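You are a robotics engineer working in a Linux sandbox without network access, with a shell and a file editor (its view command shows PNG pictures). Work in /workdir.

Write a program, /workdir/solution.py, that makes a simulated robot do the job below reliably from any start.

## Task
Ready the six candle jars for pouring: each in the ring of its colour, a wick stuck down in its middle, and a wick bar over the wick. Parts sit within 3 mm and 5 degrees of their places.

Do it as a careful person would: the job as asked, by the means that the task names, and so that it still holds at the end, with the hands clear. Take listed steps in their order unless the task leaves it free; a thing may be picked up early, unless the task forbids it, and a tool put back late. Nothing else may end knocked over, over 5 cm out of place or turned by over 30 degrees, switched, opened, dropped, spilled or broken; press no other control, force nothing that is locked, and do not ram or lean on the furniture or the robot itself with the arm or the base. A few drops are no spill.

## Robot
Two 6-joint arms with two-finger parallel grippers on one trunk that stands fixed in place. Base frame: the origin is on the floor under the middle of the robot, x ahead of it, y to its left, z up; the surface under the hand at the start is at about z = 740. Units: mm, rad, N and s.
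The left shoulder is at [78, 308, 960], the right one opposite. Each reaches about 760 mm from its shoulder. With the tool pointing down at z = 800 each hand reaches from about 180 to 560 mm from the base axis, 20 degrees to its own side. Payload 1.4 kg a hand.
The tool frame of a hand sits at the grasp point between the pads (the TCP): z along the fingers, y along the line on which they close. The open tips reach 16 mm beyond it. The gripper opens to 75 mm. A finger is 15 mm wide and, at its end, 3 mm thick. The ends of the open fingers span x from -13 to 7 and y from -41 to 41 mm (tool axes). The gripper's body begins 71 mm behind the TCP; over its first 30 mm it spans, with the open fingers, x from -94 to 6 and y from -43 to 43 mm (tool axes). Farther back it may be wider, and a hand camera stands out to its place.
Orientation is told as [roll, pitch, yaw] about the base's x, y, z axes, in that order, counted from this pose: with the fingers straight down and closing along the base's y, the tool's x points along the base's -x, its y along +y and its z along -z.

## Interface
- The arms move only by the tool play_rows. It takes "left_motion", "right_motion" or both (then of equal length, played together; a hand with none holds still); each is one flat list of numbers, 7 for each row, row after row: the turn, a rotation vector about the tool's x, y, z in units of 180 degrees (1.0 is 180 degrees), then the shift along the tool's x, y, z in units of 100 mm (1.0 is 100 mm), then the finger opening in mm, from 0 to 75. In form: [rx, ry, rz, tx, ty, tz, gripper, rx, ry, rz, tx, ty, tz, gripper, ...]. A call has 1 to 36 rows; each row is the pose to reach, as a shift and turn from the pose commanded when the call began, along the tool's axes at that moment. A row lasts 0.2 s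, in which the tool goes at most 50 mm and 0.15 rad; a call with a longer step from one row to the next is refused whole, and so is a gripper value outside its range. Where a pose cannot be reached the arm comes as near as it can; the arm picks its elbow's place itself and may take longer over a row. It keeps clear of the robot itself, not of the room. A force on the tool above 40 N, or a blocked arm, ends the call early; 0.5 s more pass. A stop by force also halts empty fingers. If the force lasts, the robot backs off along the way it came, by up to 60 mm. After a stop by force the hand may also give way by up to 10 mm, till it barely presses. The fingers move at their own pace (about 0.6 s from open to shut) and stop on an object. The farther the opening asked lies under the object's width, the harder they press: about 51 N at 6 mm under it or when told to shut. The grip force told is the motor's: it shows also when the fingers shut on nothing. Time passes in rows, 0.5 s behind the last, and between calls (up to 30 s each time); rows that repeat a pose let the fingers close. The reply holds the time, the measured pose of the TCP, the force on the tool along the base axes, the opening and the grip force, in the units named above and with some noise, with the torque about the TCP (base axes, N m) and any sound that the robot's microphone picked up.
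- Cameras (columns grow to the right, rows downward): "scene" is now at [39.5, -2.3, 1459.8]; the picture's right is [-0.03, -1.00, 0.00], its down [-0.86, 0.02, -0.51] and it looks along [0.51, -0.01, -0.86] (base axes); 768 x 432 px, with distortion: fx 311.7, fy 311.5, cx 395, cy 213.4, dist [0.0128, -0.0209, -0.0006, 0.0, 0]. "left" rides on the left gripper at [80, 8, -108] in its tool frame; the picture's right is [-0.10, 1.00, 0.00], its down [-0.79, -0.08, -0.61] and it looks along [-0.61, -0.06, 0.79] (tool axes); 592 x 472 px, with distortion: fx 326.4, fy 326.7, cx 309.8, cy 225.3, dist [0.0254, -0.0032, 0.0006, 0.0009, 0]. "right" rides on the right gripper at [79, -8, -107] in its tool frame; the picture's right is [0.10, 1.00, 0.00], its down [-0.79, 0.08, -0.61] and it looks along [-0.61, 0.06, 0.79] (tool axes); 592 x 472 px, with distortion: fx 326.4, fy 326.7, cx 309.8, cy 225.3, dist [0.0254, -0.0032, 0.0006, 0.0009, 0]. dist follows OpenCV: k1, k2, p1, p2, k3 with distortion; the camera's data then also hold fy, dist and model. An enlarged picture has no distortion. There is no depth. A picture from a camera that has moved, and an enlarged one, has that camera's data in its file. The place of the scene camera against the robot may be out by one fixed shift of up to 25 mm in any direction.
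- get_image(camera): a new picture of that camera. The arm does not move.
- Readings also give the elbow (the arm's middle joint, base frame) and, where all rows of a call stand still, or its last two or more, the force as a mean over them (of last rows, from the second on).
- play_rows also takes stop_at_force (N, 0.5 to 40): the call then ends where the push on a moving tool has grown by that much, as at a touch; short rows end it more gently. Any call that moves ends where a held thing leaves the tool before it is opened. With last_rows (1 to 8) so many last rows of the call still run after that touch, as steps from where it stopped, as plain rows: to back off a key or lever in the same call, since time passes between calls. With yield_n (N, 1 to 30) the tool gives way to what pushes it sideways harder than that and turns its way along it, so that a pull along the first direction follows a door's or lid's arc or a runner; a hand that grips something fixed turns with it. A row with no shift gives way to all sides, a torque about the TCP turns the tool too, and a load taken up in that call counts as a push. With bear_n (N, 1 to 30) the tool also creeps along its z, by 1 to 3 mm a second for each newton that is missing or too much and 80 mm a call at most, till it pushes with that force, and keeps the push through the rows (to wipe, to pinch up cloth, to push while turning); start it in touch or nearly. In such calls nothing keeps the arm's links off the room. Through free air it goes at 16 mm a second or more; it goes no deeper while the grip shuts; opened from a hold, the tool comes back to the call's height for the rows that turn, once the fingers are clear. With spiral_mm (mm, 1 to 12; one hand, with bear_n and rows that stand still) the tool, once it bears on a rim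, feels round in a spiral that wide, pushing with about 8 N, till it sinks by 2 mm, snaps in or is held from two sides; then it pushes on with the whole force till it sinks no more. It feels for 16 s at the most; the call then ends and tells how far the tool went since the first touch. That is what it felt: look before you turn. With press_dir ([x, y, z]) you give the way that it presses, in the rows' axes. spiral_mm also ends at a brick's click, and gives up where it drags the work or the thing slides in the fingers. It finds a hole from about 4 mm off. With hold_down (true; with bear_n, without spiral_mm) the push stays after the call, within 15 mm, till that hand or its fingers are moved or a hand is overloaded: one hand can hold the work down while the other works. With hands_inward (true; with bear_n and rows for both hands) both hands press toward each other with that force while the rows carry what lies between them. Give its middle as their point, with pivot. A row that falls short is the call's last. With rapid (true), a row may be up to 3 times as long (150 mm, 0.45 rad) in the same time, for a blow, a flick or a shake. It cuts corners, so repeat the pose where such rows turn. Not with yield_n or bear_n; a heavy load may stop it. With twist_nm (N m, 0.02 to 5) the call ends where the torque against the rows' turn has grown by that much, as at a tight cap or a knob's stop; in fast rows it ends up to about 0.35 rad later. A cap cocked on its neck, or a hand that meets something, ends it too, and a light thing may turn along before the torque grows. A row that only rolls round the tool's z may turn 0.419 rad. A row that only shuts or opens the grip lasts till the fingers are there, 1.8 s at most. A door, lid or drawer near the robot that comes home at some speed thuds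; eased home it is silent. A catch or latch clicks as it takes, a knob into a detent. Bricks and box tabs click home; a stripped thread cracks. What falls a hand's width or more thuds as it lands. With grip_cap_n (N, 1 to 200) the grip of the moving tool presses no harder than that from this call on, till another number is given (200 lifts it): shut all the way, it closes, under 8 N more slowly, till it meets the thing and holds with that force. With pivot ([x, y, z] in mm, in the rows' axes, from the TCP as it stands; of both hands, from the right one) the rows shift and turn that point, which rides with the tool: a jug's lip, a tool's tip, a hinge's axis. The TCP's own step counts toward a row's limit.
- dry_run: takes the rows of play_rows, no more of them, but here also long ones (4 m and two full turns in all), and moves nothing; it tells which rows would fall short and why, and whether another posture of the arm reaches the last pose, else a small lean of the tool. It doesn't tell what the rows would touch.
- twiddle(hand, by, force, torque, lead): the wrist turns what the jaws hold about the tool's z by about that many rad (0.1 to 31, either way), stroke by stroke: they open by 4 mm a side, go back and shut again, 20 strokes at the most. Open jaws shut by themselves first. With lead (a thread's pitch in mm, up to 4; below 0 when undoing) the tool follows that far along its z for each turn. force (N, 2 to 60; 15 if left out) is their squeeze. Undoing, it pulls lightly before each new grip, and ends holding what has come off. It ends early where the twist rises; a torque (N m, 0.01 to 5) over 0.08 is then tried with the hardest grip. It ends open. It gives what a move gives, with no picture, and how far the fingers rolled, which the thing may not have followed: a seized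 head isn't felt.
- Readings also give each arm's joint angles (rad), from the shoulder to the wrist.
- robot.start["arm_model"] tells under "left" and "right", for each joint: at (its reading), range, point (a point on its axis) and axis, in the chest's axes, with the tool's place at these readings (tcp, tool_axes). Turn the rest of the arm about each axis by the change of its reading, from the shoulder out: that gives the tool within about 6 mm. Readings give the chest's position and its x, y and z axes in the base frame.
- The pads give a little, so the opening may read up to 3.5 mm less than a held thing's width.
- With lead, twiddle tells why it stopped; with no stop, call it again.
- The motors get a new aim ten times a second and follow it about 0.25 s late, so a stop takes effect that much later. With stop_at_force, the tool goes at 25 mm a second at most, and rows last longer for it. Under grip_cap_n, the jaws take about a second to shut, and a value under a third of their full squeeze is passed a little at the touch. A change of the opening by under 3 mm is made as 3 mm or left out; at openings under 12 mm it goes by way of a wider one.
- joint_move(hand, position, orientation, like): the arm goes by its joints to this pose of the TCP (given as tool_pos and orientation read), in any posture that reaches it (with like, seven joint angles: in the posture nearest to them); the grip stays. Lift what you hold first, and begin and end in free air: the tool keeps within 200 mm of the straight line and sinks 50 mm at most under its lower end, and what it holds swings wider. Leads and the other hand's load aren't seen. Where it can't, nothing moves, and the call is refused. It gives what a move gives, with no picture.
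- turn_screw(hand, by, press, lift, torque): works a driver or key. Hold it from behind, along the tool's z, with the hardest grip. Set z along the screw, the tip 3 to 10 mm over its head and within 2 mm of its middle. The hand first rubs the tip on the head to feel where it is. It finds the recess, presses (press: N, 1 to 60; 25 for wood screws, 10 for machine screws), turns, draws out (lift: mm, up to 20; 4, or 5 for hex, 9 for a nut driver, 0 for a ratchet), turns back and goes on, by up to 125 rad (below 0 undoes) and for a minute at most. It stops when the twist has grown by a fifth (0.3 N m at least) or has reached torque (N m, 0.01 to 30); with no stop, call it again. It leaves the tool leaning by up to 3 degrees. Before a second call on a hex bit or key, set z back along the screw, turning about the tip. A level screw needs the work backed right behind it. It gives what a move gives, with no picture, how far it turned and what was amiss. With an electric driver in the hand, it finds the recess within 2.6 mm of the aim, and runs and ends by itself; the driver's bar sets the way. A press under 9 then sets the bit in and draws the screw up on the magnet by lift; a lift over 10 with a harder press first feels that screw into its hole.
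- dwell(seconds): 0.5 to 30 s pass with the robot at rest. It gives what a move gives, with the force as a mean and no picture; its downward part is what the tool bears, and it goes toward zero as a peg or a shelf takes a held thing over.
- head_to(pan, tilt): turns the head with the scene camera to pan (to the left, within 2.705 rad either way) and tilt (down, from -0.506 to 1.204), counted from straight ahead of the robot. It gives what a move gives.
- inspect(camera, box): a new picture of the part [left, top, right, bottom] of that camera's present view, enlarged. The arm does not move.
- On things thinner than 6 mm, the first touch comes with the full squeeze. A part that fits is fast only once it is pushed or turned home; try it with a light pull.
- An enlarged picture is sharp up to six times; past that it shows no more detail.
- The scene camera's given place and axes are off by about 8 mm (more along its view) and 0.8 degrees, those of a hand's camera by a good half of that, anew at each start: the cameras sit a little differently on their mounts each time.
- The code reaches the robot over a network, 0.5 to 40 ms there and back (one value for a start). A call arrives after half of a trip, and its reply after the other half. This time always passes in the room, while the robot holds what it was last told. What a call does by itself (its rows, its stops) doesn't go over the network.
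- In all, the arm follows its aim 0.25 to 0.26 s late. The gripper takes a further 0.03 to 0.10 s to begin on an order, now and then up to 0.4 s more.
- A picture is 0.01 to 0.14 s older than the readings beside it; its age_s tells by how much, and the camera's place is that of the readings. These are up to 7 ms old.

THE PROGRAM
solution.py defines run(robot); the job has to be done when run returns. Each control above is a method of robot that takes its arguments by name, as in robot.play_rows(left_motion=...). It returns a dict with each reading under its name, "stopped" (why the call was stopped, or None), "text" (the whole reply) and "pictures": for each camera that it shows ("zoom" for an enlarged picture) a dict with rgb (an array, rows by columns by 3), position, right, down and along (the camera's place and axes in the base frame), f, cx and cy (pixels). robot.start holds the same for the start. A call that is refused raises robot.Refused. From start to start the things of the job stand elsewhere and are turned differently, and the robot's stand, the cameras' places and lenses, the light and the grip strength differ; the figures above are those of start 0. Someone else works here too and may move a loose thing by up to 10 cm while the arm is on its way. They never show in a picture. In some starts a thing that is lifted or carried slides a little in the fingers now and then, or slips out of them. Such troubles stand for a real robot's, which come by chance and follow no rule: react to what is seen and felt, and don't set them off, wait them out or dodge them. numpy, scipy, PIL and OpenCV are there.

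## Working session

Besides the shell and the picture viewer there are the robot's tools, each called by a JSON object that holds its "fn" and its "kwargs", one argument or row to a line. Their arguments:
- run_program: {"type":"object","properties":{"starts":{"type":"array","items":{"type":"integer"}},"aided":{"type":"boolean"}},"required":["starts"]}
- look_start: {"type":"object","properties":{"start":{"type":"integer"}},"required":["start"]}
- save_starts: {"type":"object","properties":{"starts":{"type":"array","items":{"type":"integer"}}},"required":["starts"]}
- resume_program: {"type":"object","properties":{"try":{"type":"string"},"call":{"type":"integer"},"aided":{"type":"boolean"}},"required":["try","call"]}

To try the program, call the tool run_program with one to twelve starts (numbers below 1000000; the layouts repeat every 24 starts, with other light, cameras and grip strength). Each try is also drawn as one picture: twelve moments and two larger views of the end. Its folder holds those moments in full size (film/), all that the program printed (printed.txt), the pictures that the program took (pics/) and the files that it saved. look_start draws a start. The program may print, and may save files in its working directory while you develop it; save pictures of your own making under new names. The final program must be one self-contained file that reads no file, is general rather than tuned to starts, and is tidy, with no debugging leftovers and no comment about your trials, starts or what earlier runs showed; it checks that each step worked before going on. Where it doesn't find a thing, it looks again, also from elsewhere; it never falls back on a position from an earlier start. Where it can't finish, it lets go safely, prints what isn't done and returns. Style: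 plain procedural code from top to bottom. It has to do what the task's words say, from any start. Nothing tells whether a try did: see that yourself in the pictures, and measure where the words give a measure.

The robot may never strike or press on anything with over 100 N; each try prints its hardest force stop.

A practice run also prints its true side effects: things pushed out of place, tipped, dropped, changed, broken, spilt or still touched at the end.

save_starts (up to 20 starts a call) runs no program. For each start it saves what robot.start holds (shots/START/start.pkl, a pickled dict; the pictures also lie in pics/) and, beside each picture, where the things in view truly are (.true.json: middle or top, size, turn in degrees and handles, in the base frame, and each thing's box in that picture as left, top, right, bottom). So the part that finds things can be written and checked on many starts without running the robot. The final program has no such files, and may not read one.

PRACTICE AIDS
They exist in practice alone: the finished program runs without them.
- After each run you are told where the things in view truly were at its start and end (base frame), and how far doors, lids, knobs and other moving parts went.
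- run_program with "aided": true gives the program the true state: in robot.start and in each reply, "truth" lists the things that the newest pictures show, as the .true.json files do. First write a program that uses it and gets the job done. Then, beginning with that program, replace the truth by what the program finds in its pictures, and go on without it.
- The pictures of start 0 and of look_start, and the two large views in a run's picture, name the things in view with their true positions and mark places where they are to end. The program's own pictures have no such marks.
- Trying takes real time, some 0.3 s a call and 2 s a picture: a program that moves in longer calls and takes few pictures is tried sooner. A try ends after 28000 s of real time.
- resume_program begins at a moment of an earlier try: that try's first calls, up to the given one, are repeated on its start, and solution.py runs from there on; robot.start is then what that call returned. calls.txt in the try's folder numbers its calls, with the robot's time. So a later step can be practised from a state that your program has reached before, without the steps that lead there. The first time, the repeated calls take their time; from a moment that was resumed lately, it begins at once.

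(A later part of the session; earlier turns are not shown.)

```bash
cd /workdir && cat src/d_arm.py
```

```text
# ---------------------------------------------------------------- the arms
# An arm's calibration holds, in this order: shift and turn of its base, five joint offsets,
# four joints' sag for each N m, shift and turn of its camera.

USUAL_CALIBRATION = np.r_[np.zeros(4), -0.8 * DEG, np.zeros(6), 0.4e-3, 1.0e-3, 6e-3, 23e-3, np.zeros(6)]
CALIBRATION_SCATTER = np.r_[25, 25, 8, 0.5 * DEG, 0.7 * DEG, [1.2 * DEG] * 3, [3 * DEG] * 3,
                            0.4e-3, 0.7e-3, 4e-3, 10e-3, 4, 4, 8, [0.35 * DEG] * 3]
YAW_PLAY = 0.15 * DEG
FRICTION = np.array([4, 14, 9, 6, 7, 6]) * 1e-3  # how far a sliding joint trails its command
JITTER = np.array([3, 4, 5, 3.5, 2.3, 2.5]) * 1e-3  # how far from its mark a joint comes to rest
USUAL_BIAS = np.array([0, 1, -4, 1, 0, 0]) * 1e-3  # command less reading at which a joint bears no friction
STIFFNESS = np.array([80, 80, 80, 10, 10, 10.0])  # N m / rad
OPEN = 75.0
TCP = np.zeros(3)


class Trouble(Exception):
    """A step did not work out; the scene has to be looked at anew."""


def make_arm(robot, hand):
    arm = SimpleNamespace(robot=robot, hand=hand, calibration=USUAL_CALIBRATION.copy(), sightings=[], slack=0.0,
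                          q=None, command=None, grip=OPEN, bias=None, hold=None, load=0.0)
    take_readings(arm, robot.start)
    return arm


def take_readings(arm, reply):
    """The joint angles are told coarsely; the finely told place of the tool sharpens them."""
    a, side = reply[arm.hand + "_joint angles"], SIDE[arm.hand]
    q = np.array([-side * a[0], a[1], a[3] - np.pi / 2, a[4] - np.pi / 2, side * (a[5] - np.pi / 2), side * a[6]])
    T, origins, axes = chain(arm.hand, q)
    q += np.linalg.pinv(np.cross(axes, T[:3, 3] - origins).T) @ (reply[arm.hand + "_tool_pos"] - T[:3, 3])
    if arm.q is not None:
        arm.slack = np.clip(arm.slack + q[0] - arm.q[0], -YAW_PLAY, YAW_PLAY)
    arm.q, arm.width, arm.force = q, reply[arm.hand + "_width"], np.array(reply[arm.hand + "_wrist_force"])


def joint_errors(hand, q, calibration, slack):
    return np.r_[-slack, calibration[6:11]] + np.r_[0, calibration[11:15], 0] * gravity_torque(hand, q)


def base_error(hand, calibration):
    return nudged(pose(shoulder(hand)), calibration[:6]) @ pose(-shoulder(hand))


def true_pose(hand, q, calibration, slack):
    return base_error(hand, calibration) @ forward(hand, q + joint_errors(hand, q, calibration, slack))


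def tool_pose(arm, q=None):
    """Where the tool truly is at these readings, or now."""
    return true_pose(arm.hand, arm.q if q is None else q, arm.calibration, arm.slack)


def joints_for(arm, T):
    """The readings at which the tool truly is at T."""
    q = inverse(arm.hand, inv(base_error(arm.hand, arm.calibration)) @ T)
    return q - joint_errors(arm.hand, q, arm.calibration, arm.slack) if q[2] > STRAIGHT else np.r_[q[:2], -np.pi, q[3:]]


def nearest_joints(arm, T):
    """The readings for T or, if that lies too far out, for the first pose in reach on the way to the shoulder."""
    q = joints_for(arm, T)
    while q[2] < Q_MIN[2] + 0.08:
        T = shifted(T, 2 * unit(shoulder(arm.hand) - T[:3, 3]))
        q = joints_for(arm, T)
    return q


def lead_for(arm, q, point, force):
    """How far the soft joints must be commanded ahead for a point of the tool to push upward with a force."""
    T, origins, axes = chain(arm.hand, q)
    return force * np.cross(axes, apply(T, point) - origins)[:, 2] / 1000 / STIFFNESS


def synchronise(arm):
    """Rows count from the last command; this makes that command known by going to where the arm is."""
    arm.command, arm.bias = np.clip(arm.q, Q_MIN + [0, 0, 0.1, 0, 0, 0], Q_MAX), USUAL_BIAS.copy()
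    T = forward(arm.hand, arm.command)
    angles = Rotation.from_matrix(T[:3, :3] @ DOWN).as_euler("xyz")
    try:
        take_readings(arm, arm.robot.joint_move(hand=arm.hand, position=T[:3, 3].tolist(), orientation=angles.tolist()))
    except arm.robot.Refused as refusal:
        print("The %s arm stays as it is: %s" % (arm.hand, refusal))


def play(arm, commands):
    """Plays joint commands, one for each row."""
    commands = np.clip(commands, Q_MIN - 0.02, Q_MAX + 0.02)
    for first in range(0, len(commands), 36):
        start, part, rows = inv(forward(arm.hand, arm.command)), commands[first:first + 36], []
        for q in part:
            T = start @ forward(arm.hand, q)
            rows += [*(rotvec(T[:3, :3]) / np.pi), *(T[:3, 3] / 100), arm.grip]
        try:
            reply = arm.robot.play_rows(**{arm.hand + "_motion": [float(v) for v in rows]})
        except arm.robot.Refused as refusal:
            raise Trouble("a move was refused: %s" % refusal)
        arm.command = part[-1]
        take_readings(arm, reply)
        LOG.append(("play", arm.hand, reply["time_s"], arm.command.copy(), arm.q.copy(), arm.force, arm.width, reply["stopped"], {k:v for k,v in reply.items() if k in ("text","truth")}))  # DEV
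        if reply["stopped"] or "out of reach" in reply["text"]:
            synchronise(arm)
            raise Trouble(reply["stopped"] or "the %s arm fell short" % arm.hand)


def eased(hand, path, pace):
    """Rows along a joint path that start and end softly; pace is the share of the top speed."""
    path = np.array(path)
    fine = np.vstack([np.linspace(a, b, 6, endpoint=False) for a, b in zip(path, path[1:])] + [path[-1:]])
    poses = [forward(hand, q) for q in fine]
    steps = np.array([step_to(a, b) for a, b in zip(poses, poses[1:])])
    cost = np.maximum(np.linalg.norm(steps[:, :3], axis=1) / 46, np.linalg.norm(steps[:, 3:], axis=1) / 0.138)
    along = np.r_[0, np.cumsum(cost + 1e-9)]
    count = int(np.ceil(along[-1] / pace + min(2, 3 * along[-1])))
    speed = np.minimum(1, np.minimum(np.arange(count) + 1, count - np.arange(count)) / 3)
    marks = np.cumsum(speed) / speed.sum() * along[-1]
    return list(np.array([np.interp(marks, along, fine[:, j]) for j in range(6)]).T)


def follow(arm, legs, pace=1.0, free=True):
    """Moves along joint paths. Moving joints are led by their friction, the others are left at ease."""
    rows, command, last, way = [], arm.command, arm.q, np.zeros(6)
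    for leg in legs:
        path = [command]
        for q in leg:
            moves = np.abs(q - last) > 1.5e-3
            way, last = np.where(moves, np.sign(q - last), way), np.where(moves, q, last)
            command = q + arm.bias + way * FRICTION + lead_for(arm, q, TCP, arm.load)
            path.append(command)
        rows += eased(arm.hand, path, pace)
    play(arm, rows)
    if free:
        arm.bias += np.abs(way) * np.clip(0.35 * (last - arm.q), -4e-3, 4e-3)


def straight(arm, A, B):
    """Joint path along the straight line between two tool poses."""
    step = step_to(A, B)
    count = int(max(np.linalg.norm(step[:3]) / 15, np.linalg.norm(step[3:]) / 0.15)) + 1
    return [nearest_joints(arm, nudged(A, step * (k + 1) / count)) for k in range(count)]


def set_grip(arm, width):
    arm.grip = float(width)
    play(arm, [arm.command] * 2)


def point_rates(arm, point):
    """How a point that rides with the tool moves for each joint's turn, one column a joint."""
    T, origins, axes = chain(arm.hand, arm.q + joint_errors(arm.hand, arm.q, arm.calibration, arm.slack))
    return base_error(arm.hand, arm.calibration)[:3, :3] @ np.cross(axes, apply(T, point) - origins).T


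def trim(arm, point, goal, gauge, joints=(1, 3, 4), tries=8, free=True):
    """Moves as few joints as need be till each entry of gauge @ (goal - point) is within 1.

    The joints stick and slip, so each try ends a little off by chance; the first good one is kept.
    """
    for attempt in range(tries + 1):
        error = gauge @ (goal - apply(tool_pose(arm), point))
        if np.abs(error).max() < 1 + 0.06 * attempt or attempt == tries:
            return np.abs(error).max()
        options = []
        for subset in range(1, 2 ** len(joints)):
            used = [j for k, j in enumerate(joints) if subset >> k & 1]
            rates = gauge @ point_rates(arm, point)[:, used]
            change = np.linalg.solve(rates.T @ rates + 200 * np.eye(len(used)), rates.T @ error)
            miss = np.sum((rates @ change - error) ** 2) + np.sum((rates * JITTER[used]) ** 2) / 2
            options.append((miss + 200 * change @ change, used, change))
        _, used, change = min(options, key=lambda option: option[0])
        q = arm.q.copy()
        q[used] += np.sign(change) * np.clip(np.abs(change), 3e-3, 0.08)
        follow(arm, [[q]], 0.4, free)


def aim(arm, point, goal, tolerance, free=True):
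    """Sets the wrist so that the point will meet its goal when the arm sinks by its shoulder alone."""
    arc = point_rates(arm, point)[:, 1]
    return trim(arm, point, goal, np.c_[np.eye(2), -arc[:2] / arc[2]] / tolerance, (3, 4), free=free)


def sink(arm, point, z, free=False):
    """Lowers a point to a height by the shoulder alone, the steadiest way that the arm can move."""
    q = arm.q.copy()
    q[1] += (z - apply(tool_pose(arm), point)[2]) / point_rates(arm, point)[2, 1]
    if q[1] > arm.q[1] + 2e-3:
        follow(arm, [[q]], 0.2, free)


def glide(arm, point, goal, free=False):
    """A short straight move of a point, by shoulder and wrist."""
    q, joints = arm.q.copy(), [1, 3, 4]
    q[joints] += np.linalg.solve(point_rates(arm, point)[:, joints], goal - apply(tool_pose(arm), point))
    follow(arm, [[q]], 0.2, free)


def parked(arm):
    """The posture in which an arm is clear of the table and out of the scene camera's view."""
    return np.array([0.25 * SIDE[arm.hand], -0.38, 0.0, -0.15, 0, 0])


def camera_pose(arm, sighting, calibration):
    mount = sighting.mount @ nudged(pose(), calibration[15:])
    return true_pose(arm.hand, sighting.q, calibration, sighting.slack) @ mount


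def look(arm):
    """A view from the hand's camera, taken once the arm has settled, with the hand itself masked."""
    take_readings(arm, arm.robot.dwell(seconds=0.5))
    reply = arm.robot.get_image(camera=arm.hand)
    picture = reply["pictures"][arm.hand]
    view = make_view(picture)
    view.sighting = SimpleNamespace(q=arm.q, slack=arm.slack, mount=inv(forward(arm.hand, arm.q)) @ view.given)
    view.camera, view.tool = camera_pose(arm, view.sighting, arm.calibration), tool_pose(arm)
    view.masked = cover(view, [apply(view.tool, piece) for piece in hand_pieces(arm.hand, arm.width)[:3]])
    log_view(view, ("look", arm.hand, pack(picture), vars(view.sighting).copy(), view.camera, view.tool, arm.width, reply.get('truth')))  # DEV
    return view


def calibrate(arm, board):
    """Fits the arm's calibration to all its sightings of the board."""
    def residuals(x):
        calibration = USUAL_CALIBRATION + x * CALIBRATION_SCATTER
        seen = [s.weight @ step_to(board, camera_pose(arm, s, calibration) @ s.board) for s in arm.sightings]
        return np.concatenate(seen + [x])

    result = least_squares(residuals, (arm.calibration - USUAL_CALIBRATION) / CALIBRATION_SCATTER, max_nfev=6)
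    arm.calibration = USUAL_CALIBRATION + result.x * CALIBRATION_SCATTER
    return result.fun[:6 * len(arm.sightings)].reshape(-1, 6)


def swivel(view, T, shift, turn):
    """The leeway of a thing in a view whose camera may be shifted and turned."""
    spread = leeway(shift, turn)
    spread[:3, 3:] = np.cross(spread[3:, 3:].T, T[:3, 3] - view.camera[:3, 3]).T
    return spread


def board_viewpoints(arm, board, count):
    """Joint angles, as unlike each other as can be, from which the hand's camera sees the board."""
    rng, found = np.random.default_rng(1), []
    for _ in range(1200):
        target = apply(board, rng.uniform(-1, 1, 3) * [25, 60, 0])
        yaw = heading(target - shoulder(arm.hand)) + rng.uniform(-85, 85) * DEG
        R = tool_axes(yaw, rng.uniform(0, 45) * DEG, rng.uniform(-12, 12) * DEG)
        T = pose(target - R @ ([80, 0, -107] + rng.uniform(220, 340) * unit(np.array([-0.3, 0, 1]))), R)
        q = joints_for(arm, T)
        if within_limits(q, 0.12) and 900 < T[2, 3] and T[0, 3] < 600:
            found.append(q)
    found = np.array(found)
    scaled = (found - found.mean(0)) / found.std(0)
    chosen = [np.argmin((scaled ** 2).sum(1))]
    while len(chosen) < count:
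        chosen.append(np.argmax(np.linalg.norm(scaled[:, None] - scaled[chosen], axis=2).min(1)))
    return sorted(found[chosen], key=lambda q: q[5])


def calibrate_arm(arm, board):
    for q in board_viewpoints(arm, board, 10):
        follow(arm, [[q]])
        view = look(arm)
        seen = fit(view, "board", board, swivel(view, board, 8.0, (3 if len(arm.sightings) < 2 else 1.5) * DEG))
        if seen.count > 130 and seen.support > 0.75:
            scatter = np.linalg.inv(seen.information) + np.diag([0.3] * 3 + [0.05 * DEG] * 3) ** 2
            view.sighting.board = inv(view.camera) @ seen.pose
            view.sighting.weight = np.linalg.inv(np.linalg.cholesky(scatter))
            arm.sightings.append(view.sighting)
            calibrate(arm, board)
    follow(arm, [[parked(arm)]])
```

```bash
cd /workdir && cat src/e_scene.py
```

```text
# ---------------------------------------------------------------- finding things on the table

KINDS = ("jar", "wick", "bar")
HEIGHT = {"jar": JAR_HEIGHT, "wick": WICK_HEIGHT, "bar": BAR_HEIGHT}
SEAT_HEIGHT = {"jar": -POCKET_DEPTH, "wick": JAR_FLOOR - POCKET_DEPTH, "bar": JAR_HEIGHT - POCKET_DEPTH - BOSS_HEIGHT}
LEAST_SUPPORT = {"jar": 0.5, "wick": 0.55, "bar": 0.6}
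LEAST_APART = {"jar": 50.0, "wick": 15.0, "bar": 15.0}
SEAT_LEEWAY = {"jar": ((2, 2, 2), (0.5, 0.5, 0)), "wick": ((2, 2, 0), (0, 0, 0)), "bar": ((2, 2, 1), (1, 1, 5))}
STRAY_LEEWAY = {"jar": ((4, 4, 3), (4, 4, 0)), "wick": ((7, 7, 0), (0, 0, 0)), "bar": ((6, 6, 3), (4, 4, 15))}
SHIFT_ALLOWED, TURN_ALLOWED = 3.0, 5 * DEG
SEATED_SUPPORT = 0.45
PERCH = 5 * DEG
MOST_LOOKS = 3
MOST_MISSES = 3
TALL = 1100.0


def seat(scene, kind, ring):
    """The pose in which a part is to end; a bar lies along the board's long side."""
    return scene.board @ pose(RINGS[ring] + SEAT_HEIGHT[kind] * EZ, rz(np.pi / 2))


def make_thing(kind, T, ring=None, merit=0.0):
    """A part: the ring that it is at, whether it sits well there (None: in doubt), and the rings that it suits."""
    return SimpleNamespace(kind=kind, pose=T, ring=ring, good=None, rings=range(len(RINGS)), looks=0, merit=merit)


def middle(thing):
    return apply(thing.pose, [0, 0, HEIGHT[thing.kind] / 2])


def floors(scene):
    """What parts can rest on, besides the table."""
    return [column(scene.board, BOARD_TOP, BOARD_HALF)] + [column(T, CARD_TOP, CARD_HALF) for T in scene.cards]


def grounded(scene, places):
    """These places, set down on what lies under them."""
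    tops = np.where(plan_distances(floors(scene), places) == 0, np.array(floors(scene))[:, -1:], TABLE)
    return np.c_[places[:, :2], tops.max(0)]


def scene_view(scene, picture):
    view = make_view(picture)
    view.camera = view.given @ scene.camera_error
    log_view(view, ("scene", pack(picture), view.camera))  # DEV
    return view


def zoom_on(scene, points):
    """An enlarged view from the scene camera that takes in these points."""
    full = np.array(scene.overview.masked.shape[::-1])
    pixels = project(scene.overview, points)
    size = full * np.clip(np.max(np.ptp(pixels, axis=0) / full), 1 / 6, 0.9)
    low = np.clip((pixels.min(0) + pixels.max(0) - size) / 2, 0, full - size - 1)
    box = [int(v) for v in (*low, *(low + size))]
    return scene_view(scene, scene.robot.inspect(camera="scene", box=box)["pictures"]["zoom"])


def tint(scene, colours):
    """Colours without their brightness and the camera's cast: red against green, and yellow against blue."""
    r, g, b = np.moveaxis(np.log(colours + 4) - np.log(scene.grey), -1, 0)
    return np.stack([(r - g) / 1.4, (r + g - 2 * b) / 2.4], -1)


def colours_at(view, points):
    return sample(view.rgb, project(view, points))


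def tint_at(scene, view, points):
    return np.median(tint(scene, colours_at(view, points)), axis=0)


def find_board(scene):
    """Finds the board, which fixes the world, and the scene camera's true place against it."""
    for pan in (0.0, 0.25, -0.25):
        scene.robot.head_to(pan=pan, tilt=0.98)
        scene.camera_error = pose()
        view = scene.overview = scene_view(scene, scene.robot.get_image(camera="scene")["pictures"]["scene"])
        places, turns = grid((350, -400), (700, 400), 4.0, BOARD_TOP), [rz(yaw * DEG) for yaw in (-6, 0, 6)]
        rough = best_matches(view, "board", places, turns, 1)[0]
        rough = fit(view, "board", rough, leeway((4, 4, 10), (0, 0, 4 * DEG))).pose
        scene.board = shifted(rough, (BOARD_TOP - rough[2, 3]) * EZ)
        close = zoom_on(scene, apply(rough, block(BOARD_HALF + 10, 0, 0)))
        seen = fit(close, "board", rough, swivel(close, rough, 5.0, 0.7 * DEG))
        if seen.support > 0.7:
            scene.camera_error = inv(close.given) @ scene.board @ inv(seen.pose) @ close.given
            view.camera, close.camera = view.given @ scene.camera_error, close.given @ scene.camera_error
            table = apply(scene.board, grid((-280, -400), (200, 400), 10.0, TABLE - BOARD_TOP))
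            scene.grey = np.median(colours_at(view, table), axis=0)
            band = circle((RING_OUTER + POCKET_RADIUS) / 2, 0, 24)
            scene.ring_tints = np.array([tint_at(scene, close, apply(scene.board, band + ring)) for ring in RINGS])
            return
    raise Trouble("the board was not found")


def find_poster(scene):
    """The poster, as an obstacle: the foot of the large light patch behind the board."""
    low = scene.board[:2, 3] + [BOARD_HALF[0] + 20, -450]
    places = grid(low, low + [280, 900], 2.0, TABLE)
    light = colours_at(scene.overview, places.reshape(-1, len(np.unique(places[:, 0])), 3)).min(2)
    mask = cv2.morphologyEx(np.uint8(light > np.percentile(light, [25, 95]).mean()), cv2.MORPH_CLOSE, np.ones((3, 3)))
    cv2.drawContours(mask, cv2.findContours(mask, cv2.RETR_EXTERNAL, cv2.CHAIN_APPROX_SIMPLE)[0], -1, 1, -1)
    mask = cv2.morphologyEx(mask, cv2.MORPH_OPEN, cv2.getStructuringElement(cv2.MORPH_ELLIPSE, (15, 15)))
    patches = cv2.findContours(mask, cv2.RETR_EXTERNAL, cv2.CHAIN_APPROX_SIMPLE)[0]
    if not patches:
        return []
    corners = low + 2.0 * cv2.convexHull(max(patches, key=cv2.contourArea))[:, 0] - scene.overview.camera[:2, 3]
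    sides = np.roll(corners, 1, axis=0) - corners
    front = sides[np.argmax(np.abs(sides[:, 1]) * (corners[:, 0] < corners[:, 0].min() + 60))]
    axes = pose(scene.overview.camera[:3, 3], rz(wrap(heading(front) - np.pi / 2, np.pi)))
    x, y = (corners @ axes[:2, :2]).T
    y *= x.min() / x
    return [column(axes @ pose([x.min() + 100, (y.min() + y.max()) / 2, 0]), TALL, (100, np.ptp(y) / 2 + 10))]


def find_card(scene, views):
    """The card on which the wicks stand: where it last was, else anywhere."""
    guesses = scene.cards
    for afresh in (False, True):
        if afresh:
            places = grid((200, -650), (700, 650), 5.0, CARD_TOP)
            shade = tint(scene, colours_at(scene.overview, places))
            places = places[(shade[:, 1] - shade[:, 0] > 0.06) & (plan_distances(floors(scene)[:1], places)[0] > 50)]
            guesses = best_matches(scene.overview, "card", places, [rz(yaw * DEG) for yaw in range(0, 180, 4)], 2)
        for seen in (fit(view, "card", T, leeway((3, 3, 0), (0, 0, 2 * DEG))) for T in guesses for view in views):
            if seen.support * seen.count > 110:
                return [seen.pose]
    return []


def best_matches(view, kind, places, turns, count):
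    """The poses, apart from each other, at which a view looks most like this shape."""
    if len(places) == 0:
        return []
    scores = scan(view, kind, turns, places)
    best, found = scores.max(0), []
    for _ in range(count):
        k = best.argmax()
        found.append(pose(places[k], turns[scores[:, k].argmax()]))
        best[np.linalg.norm(places - places[k], axis=1) < 20] = -1
    return found


def candidates(scene, view, kind):
    """Where upright things of this kind may stand."""
    places = grounded(scene, grid((150, -760), (820, 760), 3.0, 0.0))
    mark = {"jar": [JAR_BORE, 0, JAR_HEIGHT], "wick": [0, 0, 10], "bar": [0, 0, BAR_HEIGHT]}[kind]
    busy = cv2.GaussianBlur(np.hypot(view.edges[..., 0], view.edges[..., 1]), (0, 0), 3)
    busy *= 1 - covering(view, scene.things)
    places = places[np.concatenate([sample(busy, project(view, part + mark)) for part in np.array_split(places, 8)]) > 0.22]
    if scene.poster:
        places = places[plan_distances(scene.poster, places)[0] > 0]
    return best_matches(view, kind, places, [rz(yaw * DEG) for yaw in range(0, 180, 10 if kind == "bar" else 180)], 10)


def covering(view, things):
    return cover(view, [apply(thing.pose, piece) for thing in things for piece in PIECES[thing.kind]], 2)


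def in_front(view, things, T):
    """Mask of those things that are nearer to the camera than T, seen from above."""
    def distance(place):
        return np.linalg.norm((place - view.camera)[:2, 3])
    return covering(view, [thing for thing in things if distance(thing.pose) < distance(T) - 15])


def stands_out(view, T, hidden):
    """Whether a wick at T shows as a line that differs alike from what is on either side of it."""
    points, tangents = straight_edge(10 * EZ, WICK_HEIGHT * EZ)
    points = apply(T, points)
    across = 2.4 * WICK_RADIUS * unit(np.cross(T[:3, 2], T[:3, 3] - view.camera[:3, 3]))
    left, centre, right = (colours_at(view, points + side * across) for side in (-1, 0, 1))
    shown = sample(hidden, project(view, points)) == 0
    return shown.any() and np.mean(((centre - left) * (centre - right)).sum(1)[shown] > view.noise ** 2) > 0.5


def by_tip(view, T, hidden):
    """A wick at T, moved along the line of sight to where the stroke that it draws in the picture ends."""
    rises = np.arange(-12, 7, 0.2)
    points = apply(T, np.outer(WICK_HEIGHT + rises, EZ))
    if sample(1 - (hidden | view.masked), project(view, points)).min() < 1:
        return T
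    sight = apply(T, WICK_HEIGHT * EZ) - view.camera[:3, 3]
    across = 2 * WICK_RADIUS * unit(np.cross(EZ, sight))
    left, centre, right = (colours_at(view, points + side * across) for side in (-1, 0, 1))
    own = np.median(centre[rises < -7], axis=0)
    likeness = np.linalg.norm(centre - (left + right) / 2, axis=1) - np.linalg.norm(centre - own, axis=1)
    slope = min(2.0, np.hypot(sight[0], sight[1]) / abs(sight[2]))
    return shifted(T, rises[np.cumsum(likeness).argmax()] * slope * unit(sight * [1, 1, 0]))


def misses_at(scene, T):
    """How often a hand has found nothing at this place."""
    return sum(np.linalg.norm((T - other)[:3, 3]) < 8 for other in scene.misses)


def recognise(scene, view, kind, T, leniency=0.0, z_leeway=0.0):
    """The loose thing of this kind that the view shows near T, or None."""
    hidden = in_front(view, scene.things, T)
    seen = fit(view, kind, T, leeway((3, 3, z_leeway), (0, 0, 4 * DEG * (kind == "bar"))), hidden)
    thing = make_thing(kind, seen.pose, merit=seen.support ** 2 * np.sqrt(seen.count))
    thing.support = seen.support  # DEV
    if seen.count < 20 or seen.support < LEAST_SUPPORT[kind] - leniency:
        return None
    if kind == "jar":
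        shade = tint_at(scene, view, apply(seen.pose, circle((JAR_RADIUS + JAR_BORE) / 2, JAR_HEIGHT, 32)))
        hues = unit(scene.ring_tints)
        thing.rings = np.flatnonzero(hues @ hues[np.argmax(hues @ shade)] > 0.9)
        return thing if np.linalg.norm(shade) > 0.06 else None
    if kind == "bar":
        shade = tint_at(scene, view, apply(seen.pose, [[x, 0, BAR_HEIGHT] for x in (-30, -20, 20, 30)]))
        return thing if shade[1] - shade[0] > 0.04 and shade[0] > -0.1 else None
    return thing if stands_out(view, seen.pose, hidden | view.masked) else None


def jar_wall(view, T):
    """Mask of what a jar hides of its inside."""
    mouth = cover(view, [apply(T, circle(JAR_BORE - 2, JAR_HEIGHT, 24))], 0)
    return cover(view, [apply(T, PIECES["jar"][0])], 0) & (1 - mouth)


def pocket_edge(view, T):
    """Mask of where the board hides the foot of a seated jar."""
    mouth = cover(view, [apply(T, circle(POCKET_RADIUS, POCKET_DEPTH, 24))], 0)
    return cover(view, [apply(T, circle(POCKET_RADIUS, 0, 24))], 2) & (1 - mouth)


def of_kind(scene, kind):
    return [thing for thing in scene.things if thing.kind == kind]


def seated(scene, kind, ring):
    return next((thing for thing in of_kind(scene, kind) if thing.ring == ring), None)


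def stack(scene, ring):
    """The parts that are at a ring, from the lowest up."""
    return list(filter(None, (seated(scene, kind, ring) for kind in KINDS)))


def perched_bar(view, level, hidden, otherwise):
    """The pose of a bar that has one end of its boss on the jar's rim, if that fits the view better than a level one."""
    fits = [fit(view, "bar", level @ pose(abs(end) * BOSS_HEIGHT / 2 * EZ, ry(end * PERCH)),
                leeway((2, 2, 0.2), (0, 0, 3 * DEG)), hidden) for end in (0, -1, 1)]
    best = max(fits, key=lambda seen: seen.support)
    note("perch", view, *[seen.support for seen in fits])  # DEV
    return best.pose if best.support > fits[0].support + 0.025 else otherwise


def see_seated(scene, view, kind, ring, T, leeways=SEAT_LEEWAY):
    """The pose, near T, in which a view shows a part at its ring, or None."""
    shape, bar = kind, seated(scene, "bar", ring)
    hidden = in_front(view, scene.things, T)
    if kind == "jar":
        hidden |= covering(view, [bar] if bar else []) | pocket_edge(view, T)
    elif kind == "wick" and bar:
        shape = "wick end"
    elif kind == "wick":
        hidden |= jar_wall(view, shifted(T, -JAR_FLOOR * EZ))
    shift, turn = leeways[kind]
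    seen = fit(view, shape, T, leeway(shift, np.array(turn) * DEG), hidden)
    note("seat", view, shape, T, seen.pose, seen.support, seen.count, ring)  # DEV
    if seen.support < (SEATED_SUPPORT if leeways is SEAT_LEEWAY else LEAST_SUPPORT[kind]):
        return None
    if kind == "wick":
        return by_tip(view, seen.pose, hidden)
    if kind == "bar" and leeways is SEAT_LEEWAY:
        return perched_bar(view, shifted(upright(seen.pose), (T - seen.pose)[2, 3] * EZ), hidden, seen.pose)
    return seen.pose


def see_goal(scene, view, kind, ring):
    """The seat for a part as this view shows it, which takes out the camera's error; None if it is not seen."""
    T = seat(scene, kind, ring)
    if kind == "jar":
        hidden = covering(view, [thing for thing in scene.things if thing.ring is not None])
        seen = fit(view, "board", scene.board, swivel(view, scene.board, 0.8, 0.2 * DEG), hidden)
        note("board", view, "board", scene.board, seen.pose, seen.support, seen.count)  # DEV
        return pose((seen.pose @ inv(scene.board) @ T)[:3, 3], T[:3, :3]) if seen.support > 0.6 else T
    jar = seat(scene, "jar", ring)
    seen = see_seated(scene, view, "jar", ring, shifted(jar, 2 * goal_shift(scene, kind, ring)))
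    if seen is None:
        return None
    return shifted(T, apply(seen, JAR_HEIGHT * EZ) - apply(jar, JAR_HEIGHT * EZ) - goal_shift(scene, kind, ring))


def goal_shift(scene, kind, ring):
    """Wick and bar go halfway between the middle of the ring and that of the jar, which has a little play in it."""
    if kind == "jar":
        return np.zeros(3)
    return (seated(scene, "jar", ring).pose - seat(scene, "jar", ring))[:3, 3] * [0.5, 0.5, 0]


def measure(scene, view, kind, ring, leeways=SEAT_LEEWAY):
    """A seated part's pose by this view and its misfit, as a share of what the job allows; None if it is not seen."""
    goal = see_goal(scene, view, kind, ring)
    seen = None if goal is None else see_seated(scene, view, kind, ring, goal, leeways)
    if seen is None:
        return None
    shift = (seen - goal)[:3, 3]
    turn = wrap(heading(seen[:3, 0]) - heading(goal[:3, 0]), np.pi) if kind == "bar" else 0.0
    note("measure", view, kind, ring, None, shift + goal_shift(scene, kind, ring), turn / DEG, lean(seen) / DEG)  # DEV
    return SimpleNamespace(
        pose=pose(seat(scene, kind, ring)[:3, 3] + goal_shift(scene, kind, ring) + shift, seen[:3, :3]),
        misfit=max(np.linalg.norm(shift * [1, 1, 0.6]) / SHIFT_ALLOWED, np.hypot(lean(seen), turn) / TURN_ALLOWED))


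def review_seats(scene, view):
    """Puts in doubt those seated parts that the view does not show well in their places."""
    for ring in range(len(RINGS)):
        for thing in stack(scene, ring):
            seen = measure(scene, view, thing.kind, ring)
            if thing.good and thing.looks < MOST_LOOKS and (seen is None or seen.misfit > 0.8):
                thing.good = None


def in_view(view, kind, T):
    pixels = project(view, apply(T, np.vstack(PIECES[kind])))
    return bool(np.all(pixels > 3) and np.all(pixels < np.array(view.masked.shape[::-1]) - 3))


def is_short(scene, kind):
    """Whether parts of this kind are missing; finds that have failed a hand before do not count."""
    sure = [thing for thing in of_kind(scene, kind) if thing.ring is not None or not misses_at(scene, thing.pose)]
    return len(sure) < len(RINGS)


def is_wanted(scene, thing):
    """Whether a find is of a kind that is short, and is neither known already nor known to be false."""
    gaps = [np.linalg.norm(middle(thing) - middle(other)) for other in of_kind(scene, thing.kind)]
    return (is_short(scene, thing.kind) and min(gaps, default=np.inf) > LEAST_APART[thing.kind]
            and misses_at(scene, thing.pose) < MOST_MISSES)


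def finds(scene, view_poses, kind):
    """The upright things of a kind that these views show near these poses."""
    return [recognise(scene, view, kind, T) for view, poses in view_poses for T in poses if in_view(view, kind, T)]


def ranked(scene, found):
    return sorted(filter(None, found), key=lambda thing: -thing.merit / (1 + misses_at(scene, thing.pose)))


def add_loose(scene, found):
    for thing in ranked(scene, found):
        if is_wanted(scene, thing):
            scene.things.append(thing)


def add_confirmed(scene, found):
    """Adds those finds that a much enlarged view bears out."""
    for rough in ranked(scene, found):
        if is_wanted(scene, rough):
            view = zoom_on(scene, apply(rough.pose, np.vstack(PIECES[rough.kind])))
            thing = recognise(scene, view, rough.kind, rough.pose, 0.1)
            note("confirm", view, rough.kind, rough.pose, thing and thing.pose, thing and thing.support, rough.support)  # DEV
            add_loose(scene, [thing])


def add_fallen_in(scene, view, kind):
    """Adds the wicks or bars that have come down in or on a seated jar."""
    for ring in range(len(RINGS)):
        if is_short(scene, kind) and kind != "jar" and len(stack(scene, ring)) == KINDS.index(kind):
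            seen = measure(scene, view, kind, ring, STRAY_LEEWAY)
            if seen and not misses_at(scene, seen.pose):
                scene.things.append(make_thing(kind, seen.pose, ring))


def zoom_on_table(scene, x, y, half):
    return zoom_on(scene, block(half, TABLE, TABLE + JAR_HEIGHT) + [x, scene.board[1, 3] + y, 0])


def survey(scene):
    """Looks the table over with the scene camera: first where things last were, then everywhere."""
    earlier = [thing for thing in scene.things if thing.ring is None and not misses_at(scene, thing.pose)]
    scene.things = [thing for thing in scene.things if thing.ring is not None]
    close = zoom_on(scene, apply(scene.board, block(BOARD_HALF, 0, 85)))
    review_seats(scene, close)
    views = [zoom_on_table(scene, 510, y, (300, 290)) for y in (250, -230)]
    scene.cards = find_card(scene, views)
    for kind in KINDS:
        places = [thing.pose for thing in earlier if thing.kind == kind]
        add_loose(scene, finds(scene, [(view, places) for view in views], kind))
        add_fallen_in(scene, close, kind)
        if is_short(scene, kind):
            add_confirmed(scene, finds(scene, [(view, candidates(scene, view, kind)) for view in views], kind))
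```

```bash
cd /workdir && cat src/f_plan.py
```

```text
# ---------------------------------------------------------------- planning
# A hold tells how a hand has a part: how far the fingers are tilted, and for a bar how far off its
# middle they are. A stance is a pose of the tool for picking up or setting down with such a hold.

TILTS = np.array([5, 15, 25, 33, 40, 46, 51, 56, 62]) * DEG
GRIP_HEIGHT = {"jar": 42.0, "wick": 70.0, "bar": 19.5}
THICKNESS = {"jar": 2 * JAR_FLANK[1], "wick": 2 * WICK_RADIUS, "bar": 2 * BAR_HALF[1]}
PICK_OPENING = {"jar": OPEN, "wick": 28.0, "bar": 38.0}
RELEASE_OPENING = {"jar": 68.0, "wick": 16.0, "bar": 27.0}
PICK_LIFT = {"jar": 48.0, "wick": 42.0, "bar": 42.0}
PLACE_LIFT = {"jar": 45.0, "wick": 64.0, "bar": 44.0}
DETOUR = {"jar": 15.0, "wick": 60.0, "bar": 15.0}
FLAT_VIEW = {"jar": 0.0, "wick": 8.0, "bar": 45.0}  # what it costs when the camera sees a seat almost edge-on
SEAT_ROOM = {"jar": 36.0, "wick": 28.0, "bar": 42.0}
AWKWARD = 25.0  # the cost of a pick above which a bar is first brought round or nearer
FINGERTIP = np.array([1.5, 0, 16.0])
SAFE_GAP = 14.0
SWELLING = np.array([0, 0, 0, 0, 0, 8.0, 0, 18.0])  # added to low obstacles that the hand travels over


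def is_done(scene, kind, ring):
    return any(thing.ring == ring and thing.good for thing in of_kind(scene, kind))


def own_body(arm):
    """The arm's foot and its half of the robot's stand."""
    T = base_error(arm.hand, arm.calibration)
    return [column(T @ pose(shoulder(arm.hand)), 1020.0, thickness=60.0),
            column(T @ pose([0, 210 * SIDE[arm.hand], 0]), 860.0, (158, 210))]


def room(scene):
    """The fixed obstacles. Beyond the things of the job there may be walls, so that counts as blocked."""
    y = [thing.pose[1, 3] for thing in scene.things]
    left, right = max(y + [330]) + 120, min(y + [-330]) - 120
    far = max([thing.pose[0, 3] for thing in scene.things] + [760]) + 65
    walls = [column(pose([500, side, 0]), TALL, (500, 100)) for side in (left + 100, right - 100)]
    walls.append(column(pose([far + 100, 0, 0]), TALL, (100, 1000)))
    return floors(scene) + scene.poster + walls + [c for arm in scene.arms for c in own_body(arm)]


def obstacles(scene, *without):
    things = [thing for thing in scene.things if not any(thing is other for other in without)]
    return np.array(room(scene) + [c for thing in things for c in columns_of(thing.kind, thing.pose)])


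def elbow_bend(q):
    return q[2] - STRAIGHT


def strain(q):
    """How awkward a posture is: a nearly straight arm and a bent wrist make the tool unsteady."""
    return max(0.0, 42 - elbow_bend(q) / DEG) ** 2 / 50 + (q[4] / 0.6) ** 2 + (q[5] / 1.3) ** 2


def stance_cost(arm, tool, lift, widths, columns):
    """The cost of coming straight down to this pose with the fingers at these widths; infinite if that won't do."""
    q, above = joints_for(arm, tool), joints_for(arm, shifted(tool, lift * EZ))
    if not (within_limits(q, 0.1) and within_limits(above, 0.1)):
        return np.inf
    body = apply(tool, hand_skin(arm.hand, widths[0])[1])
    body_gap = min(clearance(columns, body), body[:, 2].min() - TABLE)
    if body_gap < 5:
        return np.inf
    finger_gap = min(clearance(columns, apply(tool, hand_skin(arm.hand, width)[0]), 10.0) for width in widths)
    if finger_gap < 2.5:
        return np.inf
    return (strain(q) + strain(above)) / 2 + (20 - body_gap) ** 2 / 16 + (10 - finger_gap) ** 2 / 10


def ways_round(arm, kind, T, purpose):
    """The ways in which the hand can stand at a part: offset along it, yaw, roll, and what that costs."""
    outward = heading(T[:3, 3] - shoulder(arm.hand))
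    if kind != "bar":
        ways = [(0, outward + swing * DEG, 0, 0) for swing in (0, 15, -15, 30, -30, 50, -50, 70, -70, 90, -90)]
        return ways + [(7, outward, 0, 10)] * (kind == "jar")
    along = outward + wrap(heading(T[:3, 0]) - outward, np.pi)
    ends = (along, along - np.copysign(np.pi, along - outward))
    if purpose == "turn":
        return [(0, yaw + askew * DEG, 0, 0) for askew in (55, -55, 40, -40, 25, -25) for yaw in ends]
    if purpose == "pick":
        return [(offset, yaw, 0, (offset / 12) ** 2) for offset in (4, 12, 20) for yaw in ends]
    return [(offset, yaw, np.copysign(roll, wrap(outward - yaw)) * DEG, (roll / 3.5) ** 2)
            for offset in (4, 12, 20) for yaw in ends for roll in (0, 4, 7, 10, 12, 14)]


def tried_before(scene, tool):
    """What it costs that the tool has had setbacks in this pose."""
    return 6 * sum(np.all(np.abs(tool - other)[:3] < [0.2, 0.2, 0.2, 12]) for other in scene.setbacks)


def stances(scene, arm, kind, T, purpose, columns):
    """For each hold, the best stance in which this arm can pick, place or turn a part at T."""
    lift = (PLACE_LIFT if purpose == "place" else PICK_LIFT)[kind]
    opening = {"pick": PICK_OPENING[kind], "place": RELEASE_OPENING[kind], "turn": OPEN}[purpose]
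    best = {}
    for offset, yaw, roll, extra in ways_round(arm, kind, T, purpose):
        for tilt in TILTS:
            part = pose(T[:3, 3], rz(yaw) @ rx(roll))
            tool = part @ pose([-offset, 0, GRIP_HEIGHT[kind]], tool_axes(0, tilt))
            hold, least = (arm.hand, tilt, offset), extra + (tilt / 0.5) ** 2 + tried_before(scene, tool)
            if purpose == "place" and tilt > 42 * DEG:
                least += FLAT_VIEW[kind]
            bound = best[hold].cost if hold in best else np.inf
            if least + strain(joints_for(arm, tool)) < bound:
                cost = least + stance_cost(arm, tool, lift, (opening, THICKNESS[kind]), columns)
                if cost < bound:
                    best[hold] = SimpleNamespace(arm=arm, hold=hold, part=part, tool=tool, lift=lift, opening=opening,
                                                 pull=None, cost=cost)
    return best


def all_stances(scene, kind, T, purpose, without):
    """The stances of both arms, as if one thing were not there. A wick that goes through the bar is no obstacle."""
    threaded = [wick for wick in of_kind(scene, "wick") if kind == "bar" and np.linalg.norm((wick.pose - T)[:2, 3]) < 10]
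    columns = obstacles(scene, without, *threaded)
    return {hold: stance for arm in scene.arms for hold, stance in stances(scene, arm, kind, T, purpose, columns).items()}


def ways_to_take(scene, thing):
    """The stances for picking a thing up; a bar comes off its wick the way that it went on."""
    on_wick = thing.kind == "bar" and thing.ring is not None
    return all_stances(scene, thing.kind, thing.pose, "place" if on_wick else "pick", thing)


def cheapest(options):
    return min(filter(None, options), key=lambda option: option.cost, default=None)


def least_cost(stances):
    return min((stance.cost for stance in stances.values()), default=np.inf)


def carry(thing, picks, places, ring=None, extra=0.0):
    """The best way to take a thing from one of these stances to another with the same hold."""
    return cheapest(SimpleNamespace(thing=thing, pick=picks[hold], place=places[hold], ring=ring,
                                    cost=picks[hold].cost + places[hold].cost + extra) for hold in picks if hold in places)


def free_spots(scene, thing):
    """Places on the bare table, with room around them, those first that both arms reach well."""
    places = grid((270, -330), (520, 331), 20.0, TABLE)
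    gaps = plan_distances(obstacles(scene, thing), places).min(0)
    order = np.argsort(np.linalg.norm(places[:, :2] - [350, 0], axis=1) - 3 * np.minimum(gaps, 80))
    spots = []
    for place in places[order][gaps[order] > 45]:
        if all(np.linalg.norm(place - other) > 80 for other in spots):
            spots.append(place)
    return [pose(place, rz(yaw * DEG)) for place in spots[:8] for yaw in ((0, 40, -40) if thing.kind == "bar" else (0,))]


def ways_to_leave(scene, thing):
    """For each free spot, the stances for setting a thing down there."""
    return [all_stances(scene, thing.kind, spot, "pick", thing) for spot in free_spots(scene, thing)]


def carry_by_stages(scene, thing, picks, places):
    """The first half of a carry that sets the thing down on the way, to take it anew."""
    options = []
    for there in ways_to_leave(scene, thing):
        onward = carry(thing, there, places)
        options.append(onward and carry(thing, picks, there, extra=onward.cost + DETOUR[thing.kind]))
    return cheapest(options)


def drag_stances(scene, thing):
    """The stances for setting a fingertip on a bar, the camera turned aside, and pulling it along by stance.pull."""
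    columns, found = obstacles(scene, thing), []
    for arm, end, tilt, side in product(scene.arms, (-15, 15), np.array([40, 52, 60, 66]) * DEG, (-1, 1)):
        spot = apply(thing.pose, [end, 0, BAR_HEIGHT + 2])
        R = tool_axes(heading(spot - shoulder(arm.hand)), tilt) @ rz(side * np.pi / 2)
        tool = pose(spot - R @ FINGERTIP, R)
        for swerve in (0, 35, -35):
            pull = rz(swerve * DEG) @ unit((shoulder(arm.hand) - spot) * [1, 1, 0]) * 70
            cost = sum(stance_cost(arm, shifted(tool, k * pull), PICK_LIFT["bar"], [0], columns) for k in (0, 1)) / 2
            if cost < np.inf and min(clearance(columns, apply(shifted(thing.pose, k * pull), part_skin("bar")))
                                     for k in (0.5, 1)) > 5:
                found.append(SimpleNamespace(arm=arm, part=shifted(thing.pose, pull), tool=tool, pull=pull, opening=0.0,
                                             lift=PICK_LIFT["bar"], cost=cost + 10 + tried_before(scene, tool)))
    return sorted(found, key=lambda stance: stance.cost)[:6]


def make_handy(scene, thing):
    """The best move that makes a bar easy to take: fingers that close askew turn it, a fingertip drags it nearer."""
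    options = []
    for stance in [*all_stances(scene, "bar", thing.pose, "turn", thing).values(), *drag_stances(scene, thing)]:
        then = least_cost(all_stances(scene, "bar", stance.part, "pick", thing))
        options.append(SimpleNamespace(thing=thing, pick=stance, place=None, ring=None, cost=stance.cost + min(then, 200)))
    return cheapest(options)


def in_the_way(scene, kind, ring):
    """The uppermost thing that is on or near a seat, other than the parts that belong under it."""
    centre, below = seat(scene, kind, ring)[None, :3, 3], KINDS[:KINDS.index(kind)]
    things = [thing for thing in scene.things if not (thing.ring == ring and thing.kind in below)
              and plan_distances(columns_of(thing.kind, thing.pose), centre).min() < SEAT_ROOM[kind]]
    return max(things, key=lambda thing: KINDS.index(thing.kind), default=None)


def clear_away(scene, thing):
    picks = ways_to_take(scene, thing)
    return cheapest(carry(thing, picks, there) for there in ways_to_leave(scene, thing))


def move_to(scene, kind, ring, things, picks):
    """The best move toward seating one of these things, which can be picked from these stances, at a ring."""
    there = in_the_way(scene, kind, ring)
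    if there and (there.kind != kind or ring not in there.rings):
        return clear_away(scene, there)
    places = all_stances(scene, kind, seat(scene, kind, ring), "place", there)
    suited = [(thing, stances) for thing, stances in zip(things, picks)
              if thing is there or (not there and thing.ring is None and ring in thing.rings)]
    move = cheapest(carry(thing, stances, places, ring) for thing, stances in suited)
    if places and (move is None or (move.cost > least_cost(places) + DETOUR[kind] + 8 and not there)):
        easiest = sorted((pair for pair in suited if pair[1]), key=lambda pair: least_cost(pair[1]))[:2]
        move = cheapest([move] + [carry_by_stages(scene, thing, stances, places) for thing, stances in easiest])
    return move


def open_rings(scene, kind):
    """The rings at which a part of this kind comes next."""
    return [ring for ring in range(len(RINGS)) if not is_done(scene, kind, ring)
            and all(is_done(scene, other, ring) for other in KINDS[:KINDS.index(kind)])]


def next_move(scene, kind):
    """The best move toward seating one more part of this kind, the far row first; None if there is none."""
    rings = open_rings(scene, kind)
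    things = [thing for thing in of_kind(scene, kind) if rings and not thing.good]
    picks = [ways_to_take(scene, thing) for thing in things]
    move = next(filter(None, (move_to(scene, kind, ring, things, picks) for ring in rings)), None)
    if kind == "bar" and (move is None or move.pick.cost > AWKWARD and move.thing.ring is None):
        handier = cheapest(make_handy(scene, thing) for thing, stances in zip(things, picks)
                           if thing.ring is None and least_cost(stances) > AWKWARD)
        if handier and (move is None or handier.cost < move.pick.cost):
            return handier
    return move


def raised(q, angle):
    """The posture with the shoulder raised, and the wrist keeping the tool's tilt as far as it can."""
    return np.clip(q + [0, -angle, 0, angle, 0, 0], Q_MIN, Q_MAX - 0.02)


def route(arm, goal, columns, load):
    """A joint path to goal, no higher than it must be to keep the hand and its load clear."""
    points, options = np.vstack([*hand_skin(arm.hand, arm.grip), load]), []
    swollen = columns + np.outer(columns[:, -1] < 1000, SWELLING)

    def least_gap(a, b, columns):
        placed = (apply(tool_pose(arm, q), points) for q in np.linspace(a, b, int(np.abs(b - a).max() / 0.02) + 2))
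        return min(min(clearance(columns, at, SAFE_GAP), at[:, 2].min() - TABLE) for at in placed)

    for height in np.arange(0, 330, 25):
        up, over = (raised(q, max(0.0, TABLE + 75 + height - tool_pose(arm, q)[2, 3]) / 400) for q in (arm.q, goal))
        short = SAFE_GAP - least_gap(up, over, swollen)
        for end, top in ((arm.q, up), (goal, over)):
            short += max(0.0, least_gap(end, end, columns) - least_gap(end, top, columns) - 2)
        options.append((short, height, [up, over, goal]))
        if short <= 0:
            break
    return min(options, key=lambda option: option[:2])[2]
```

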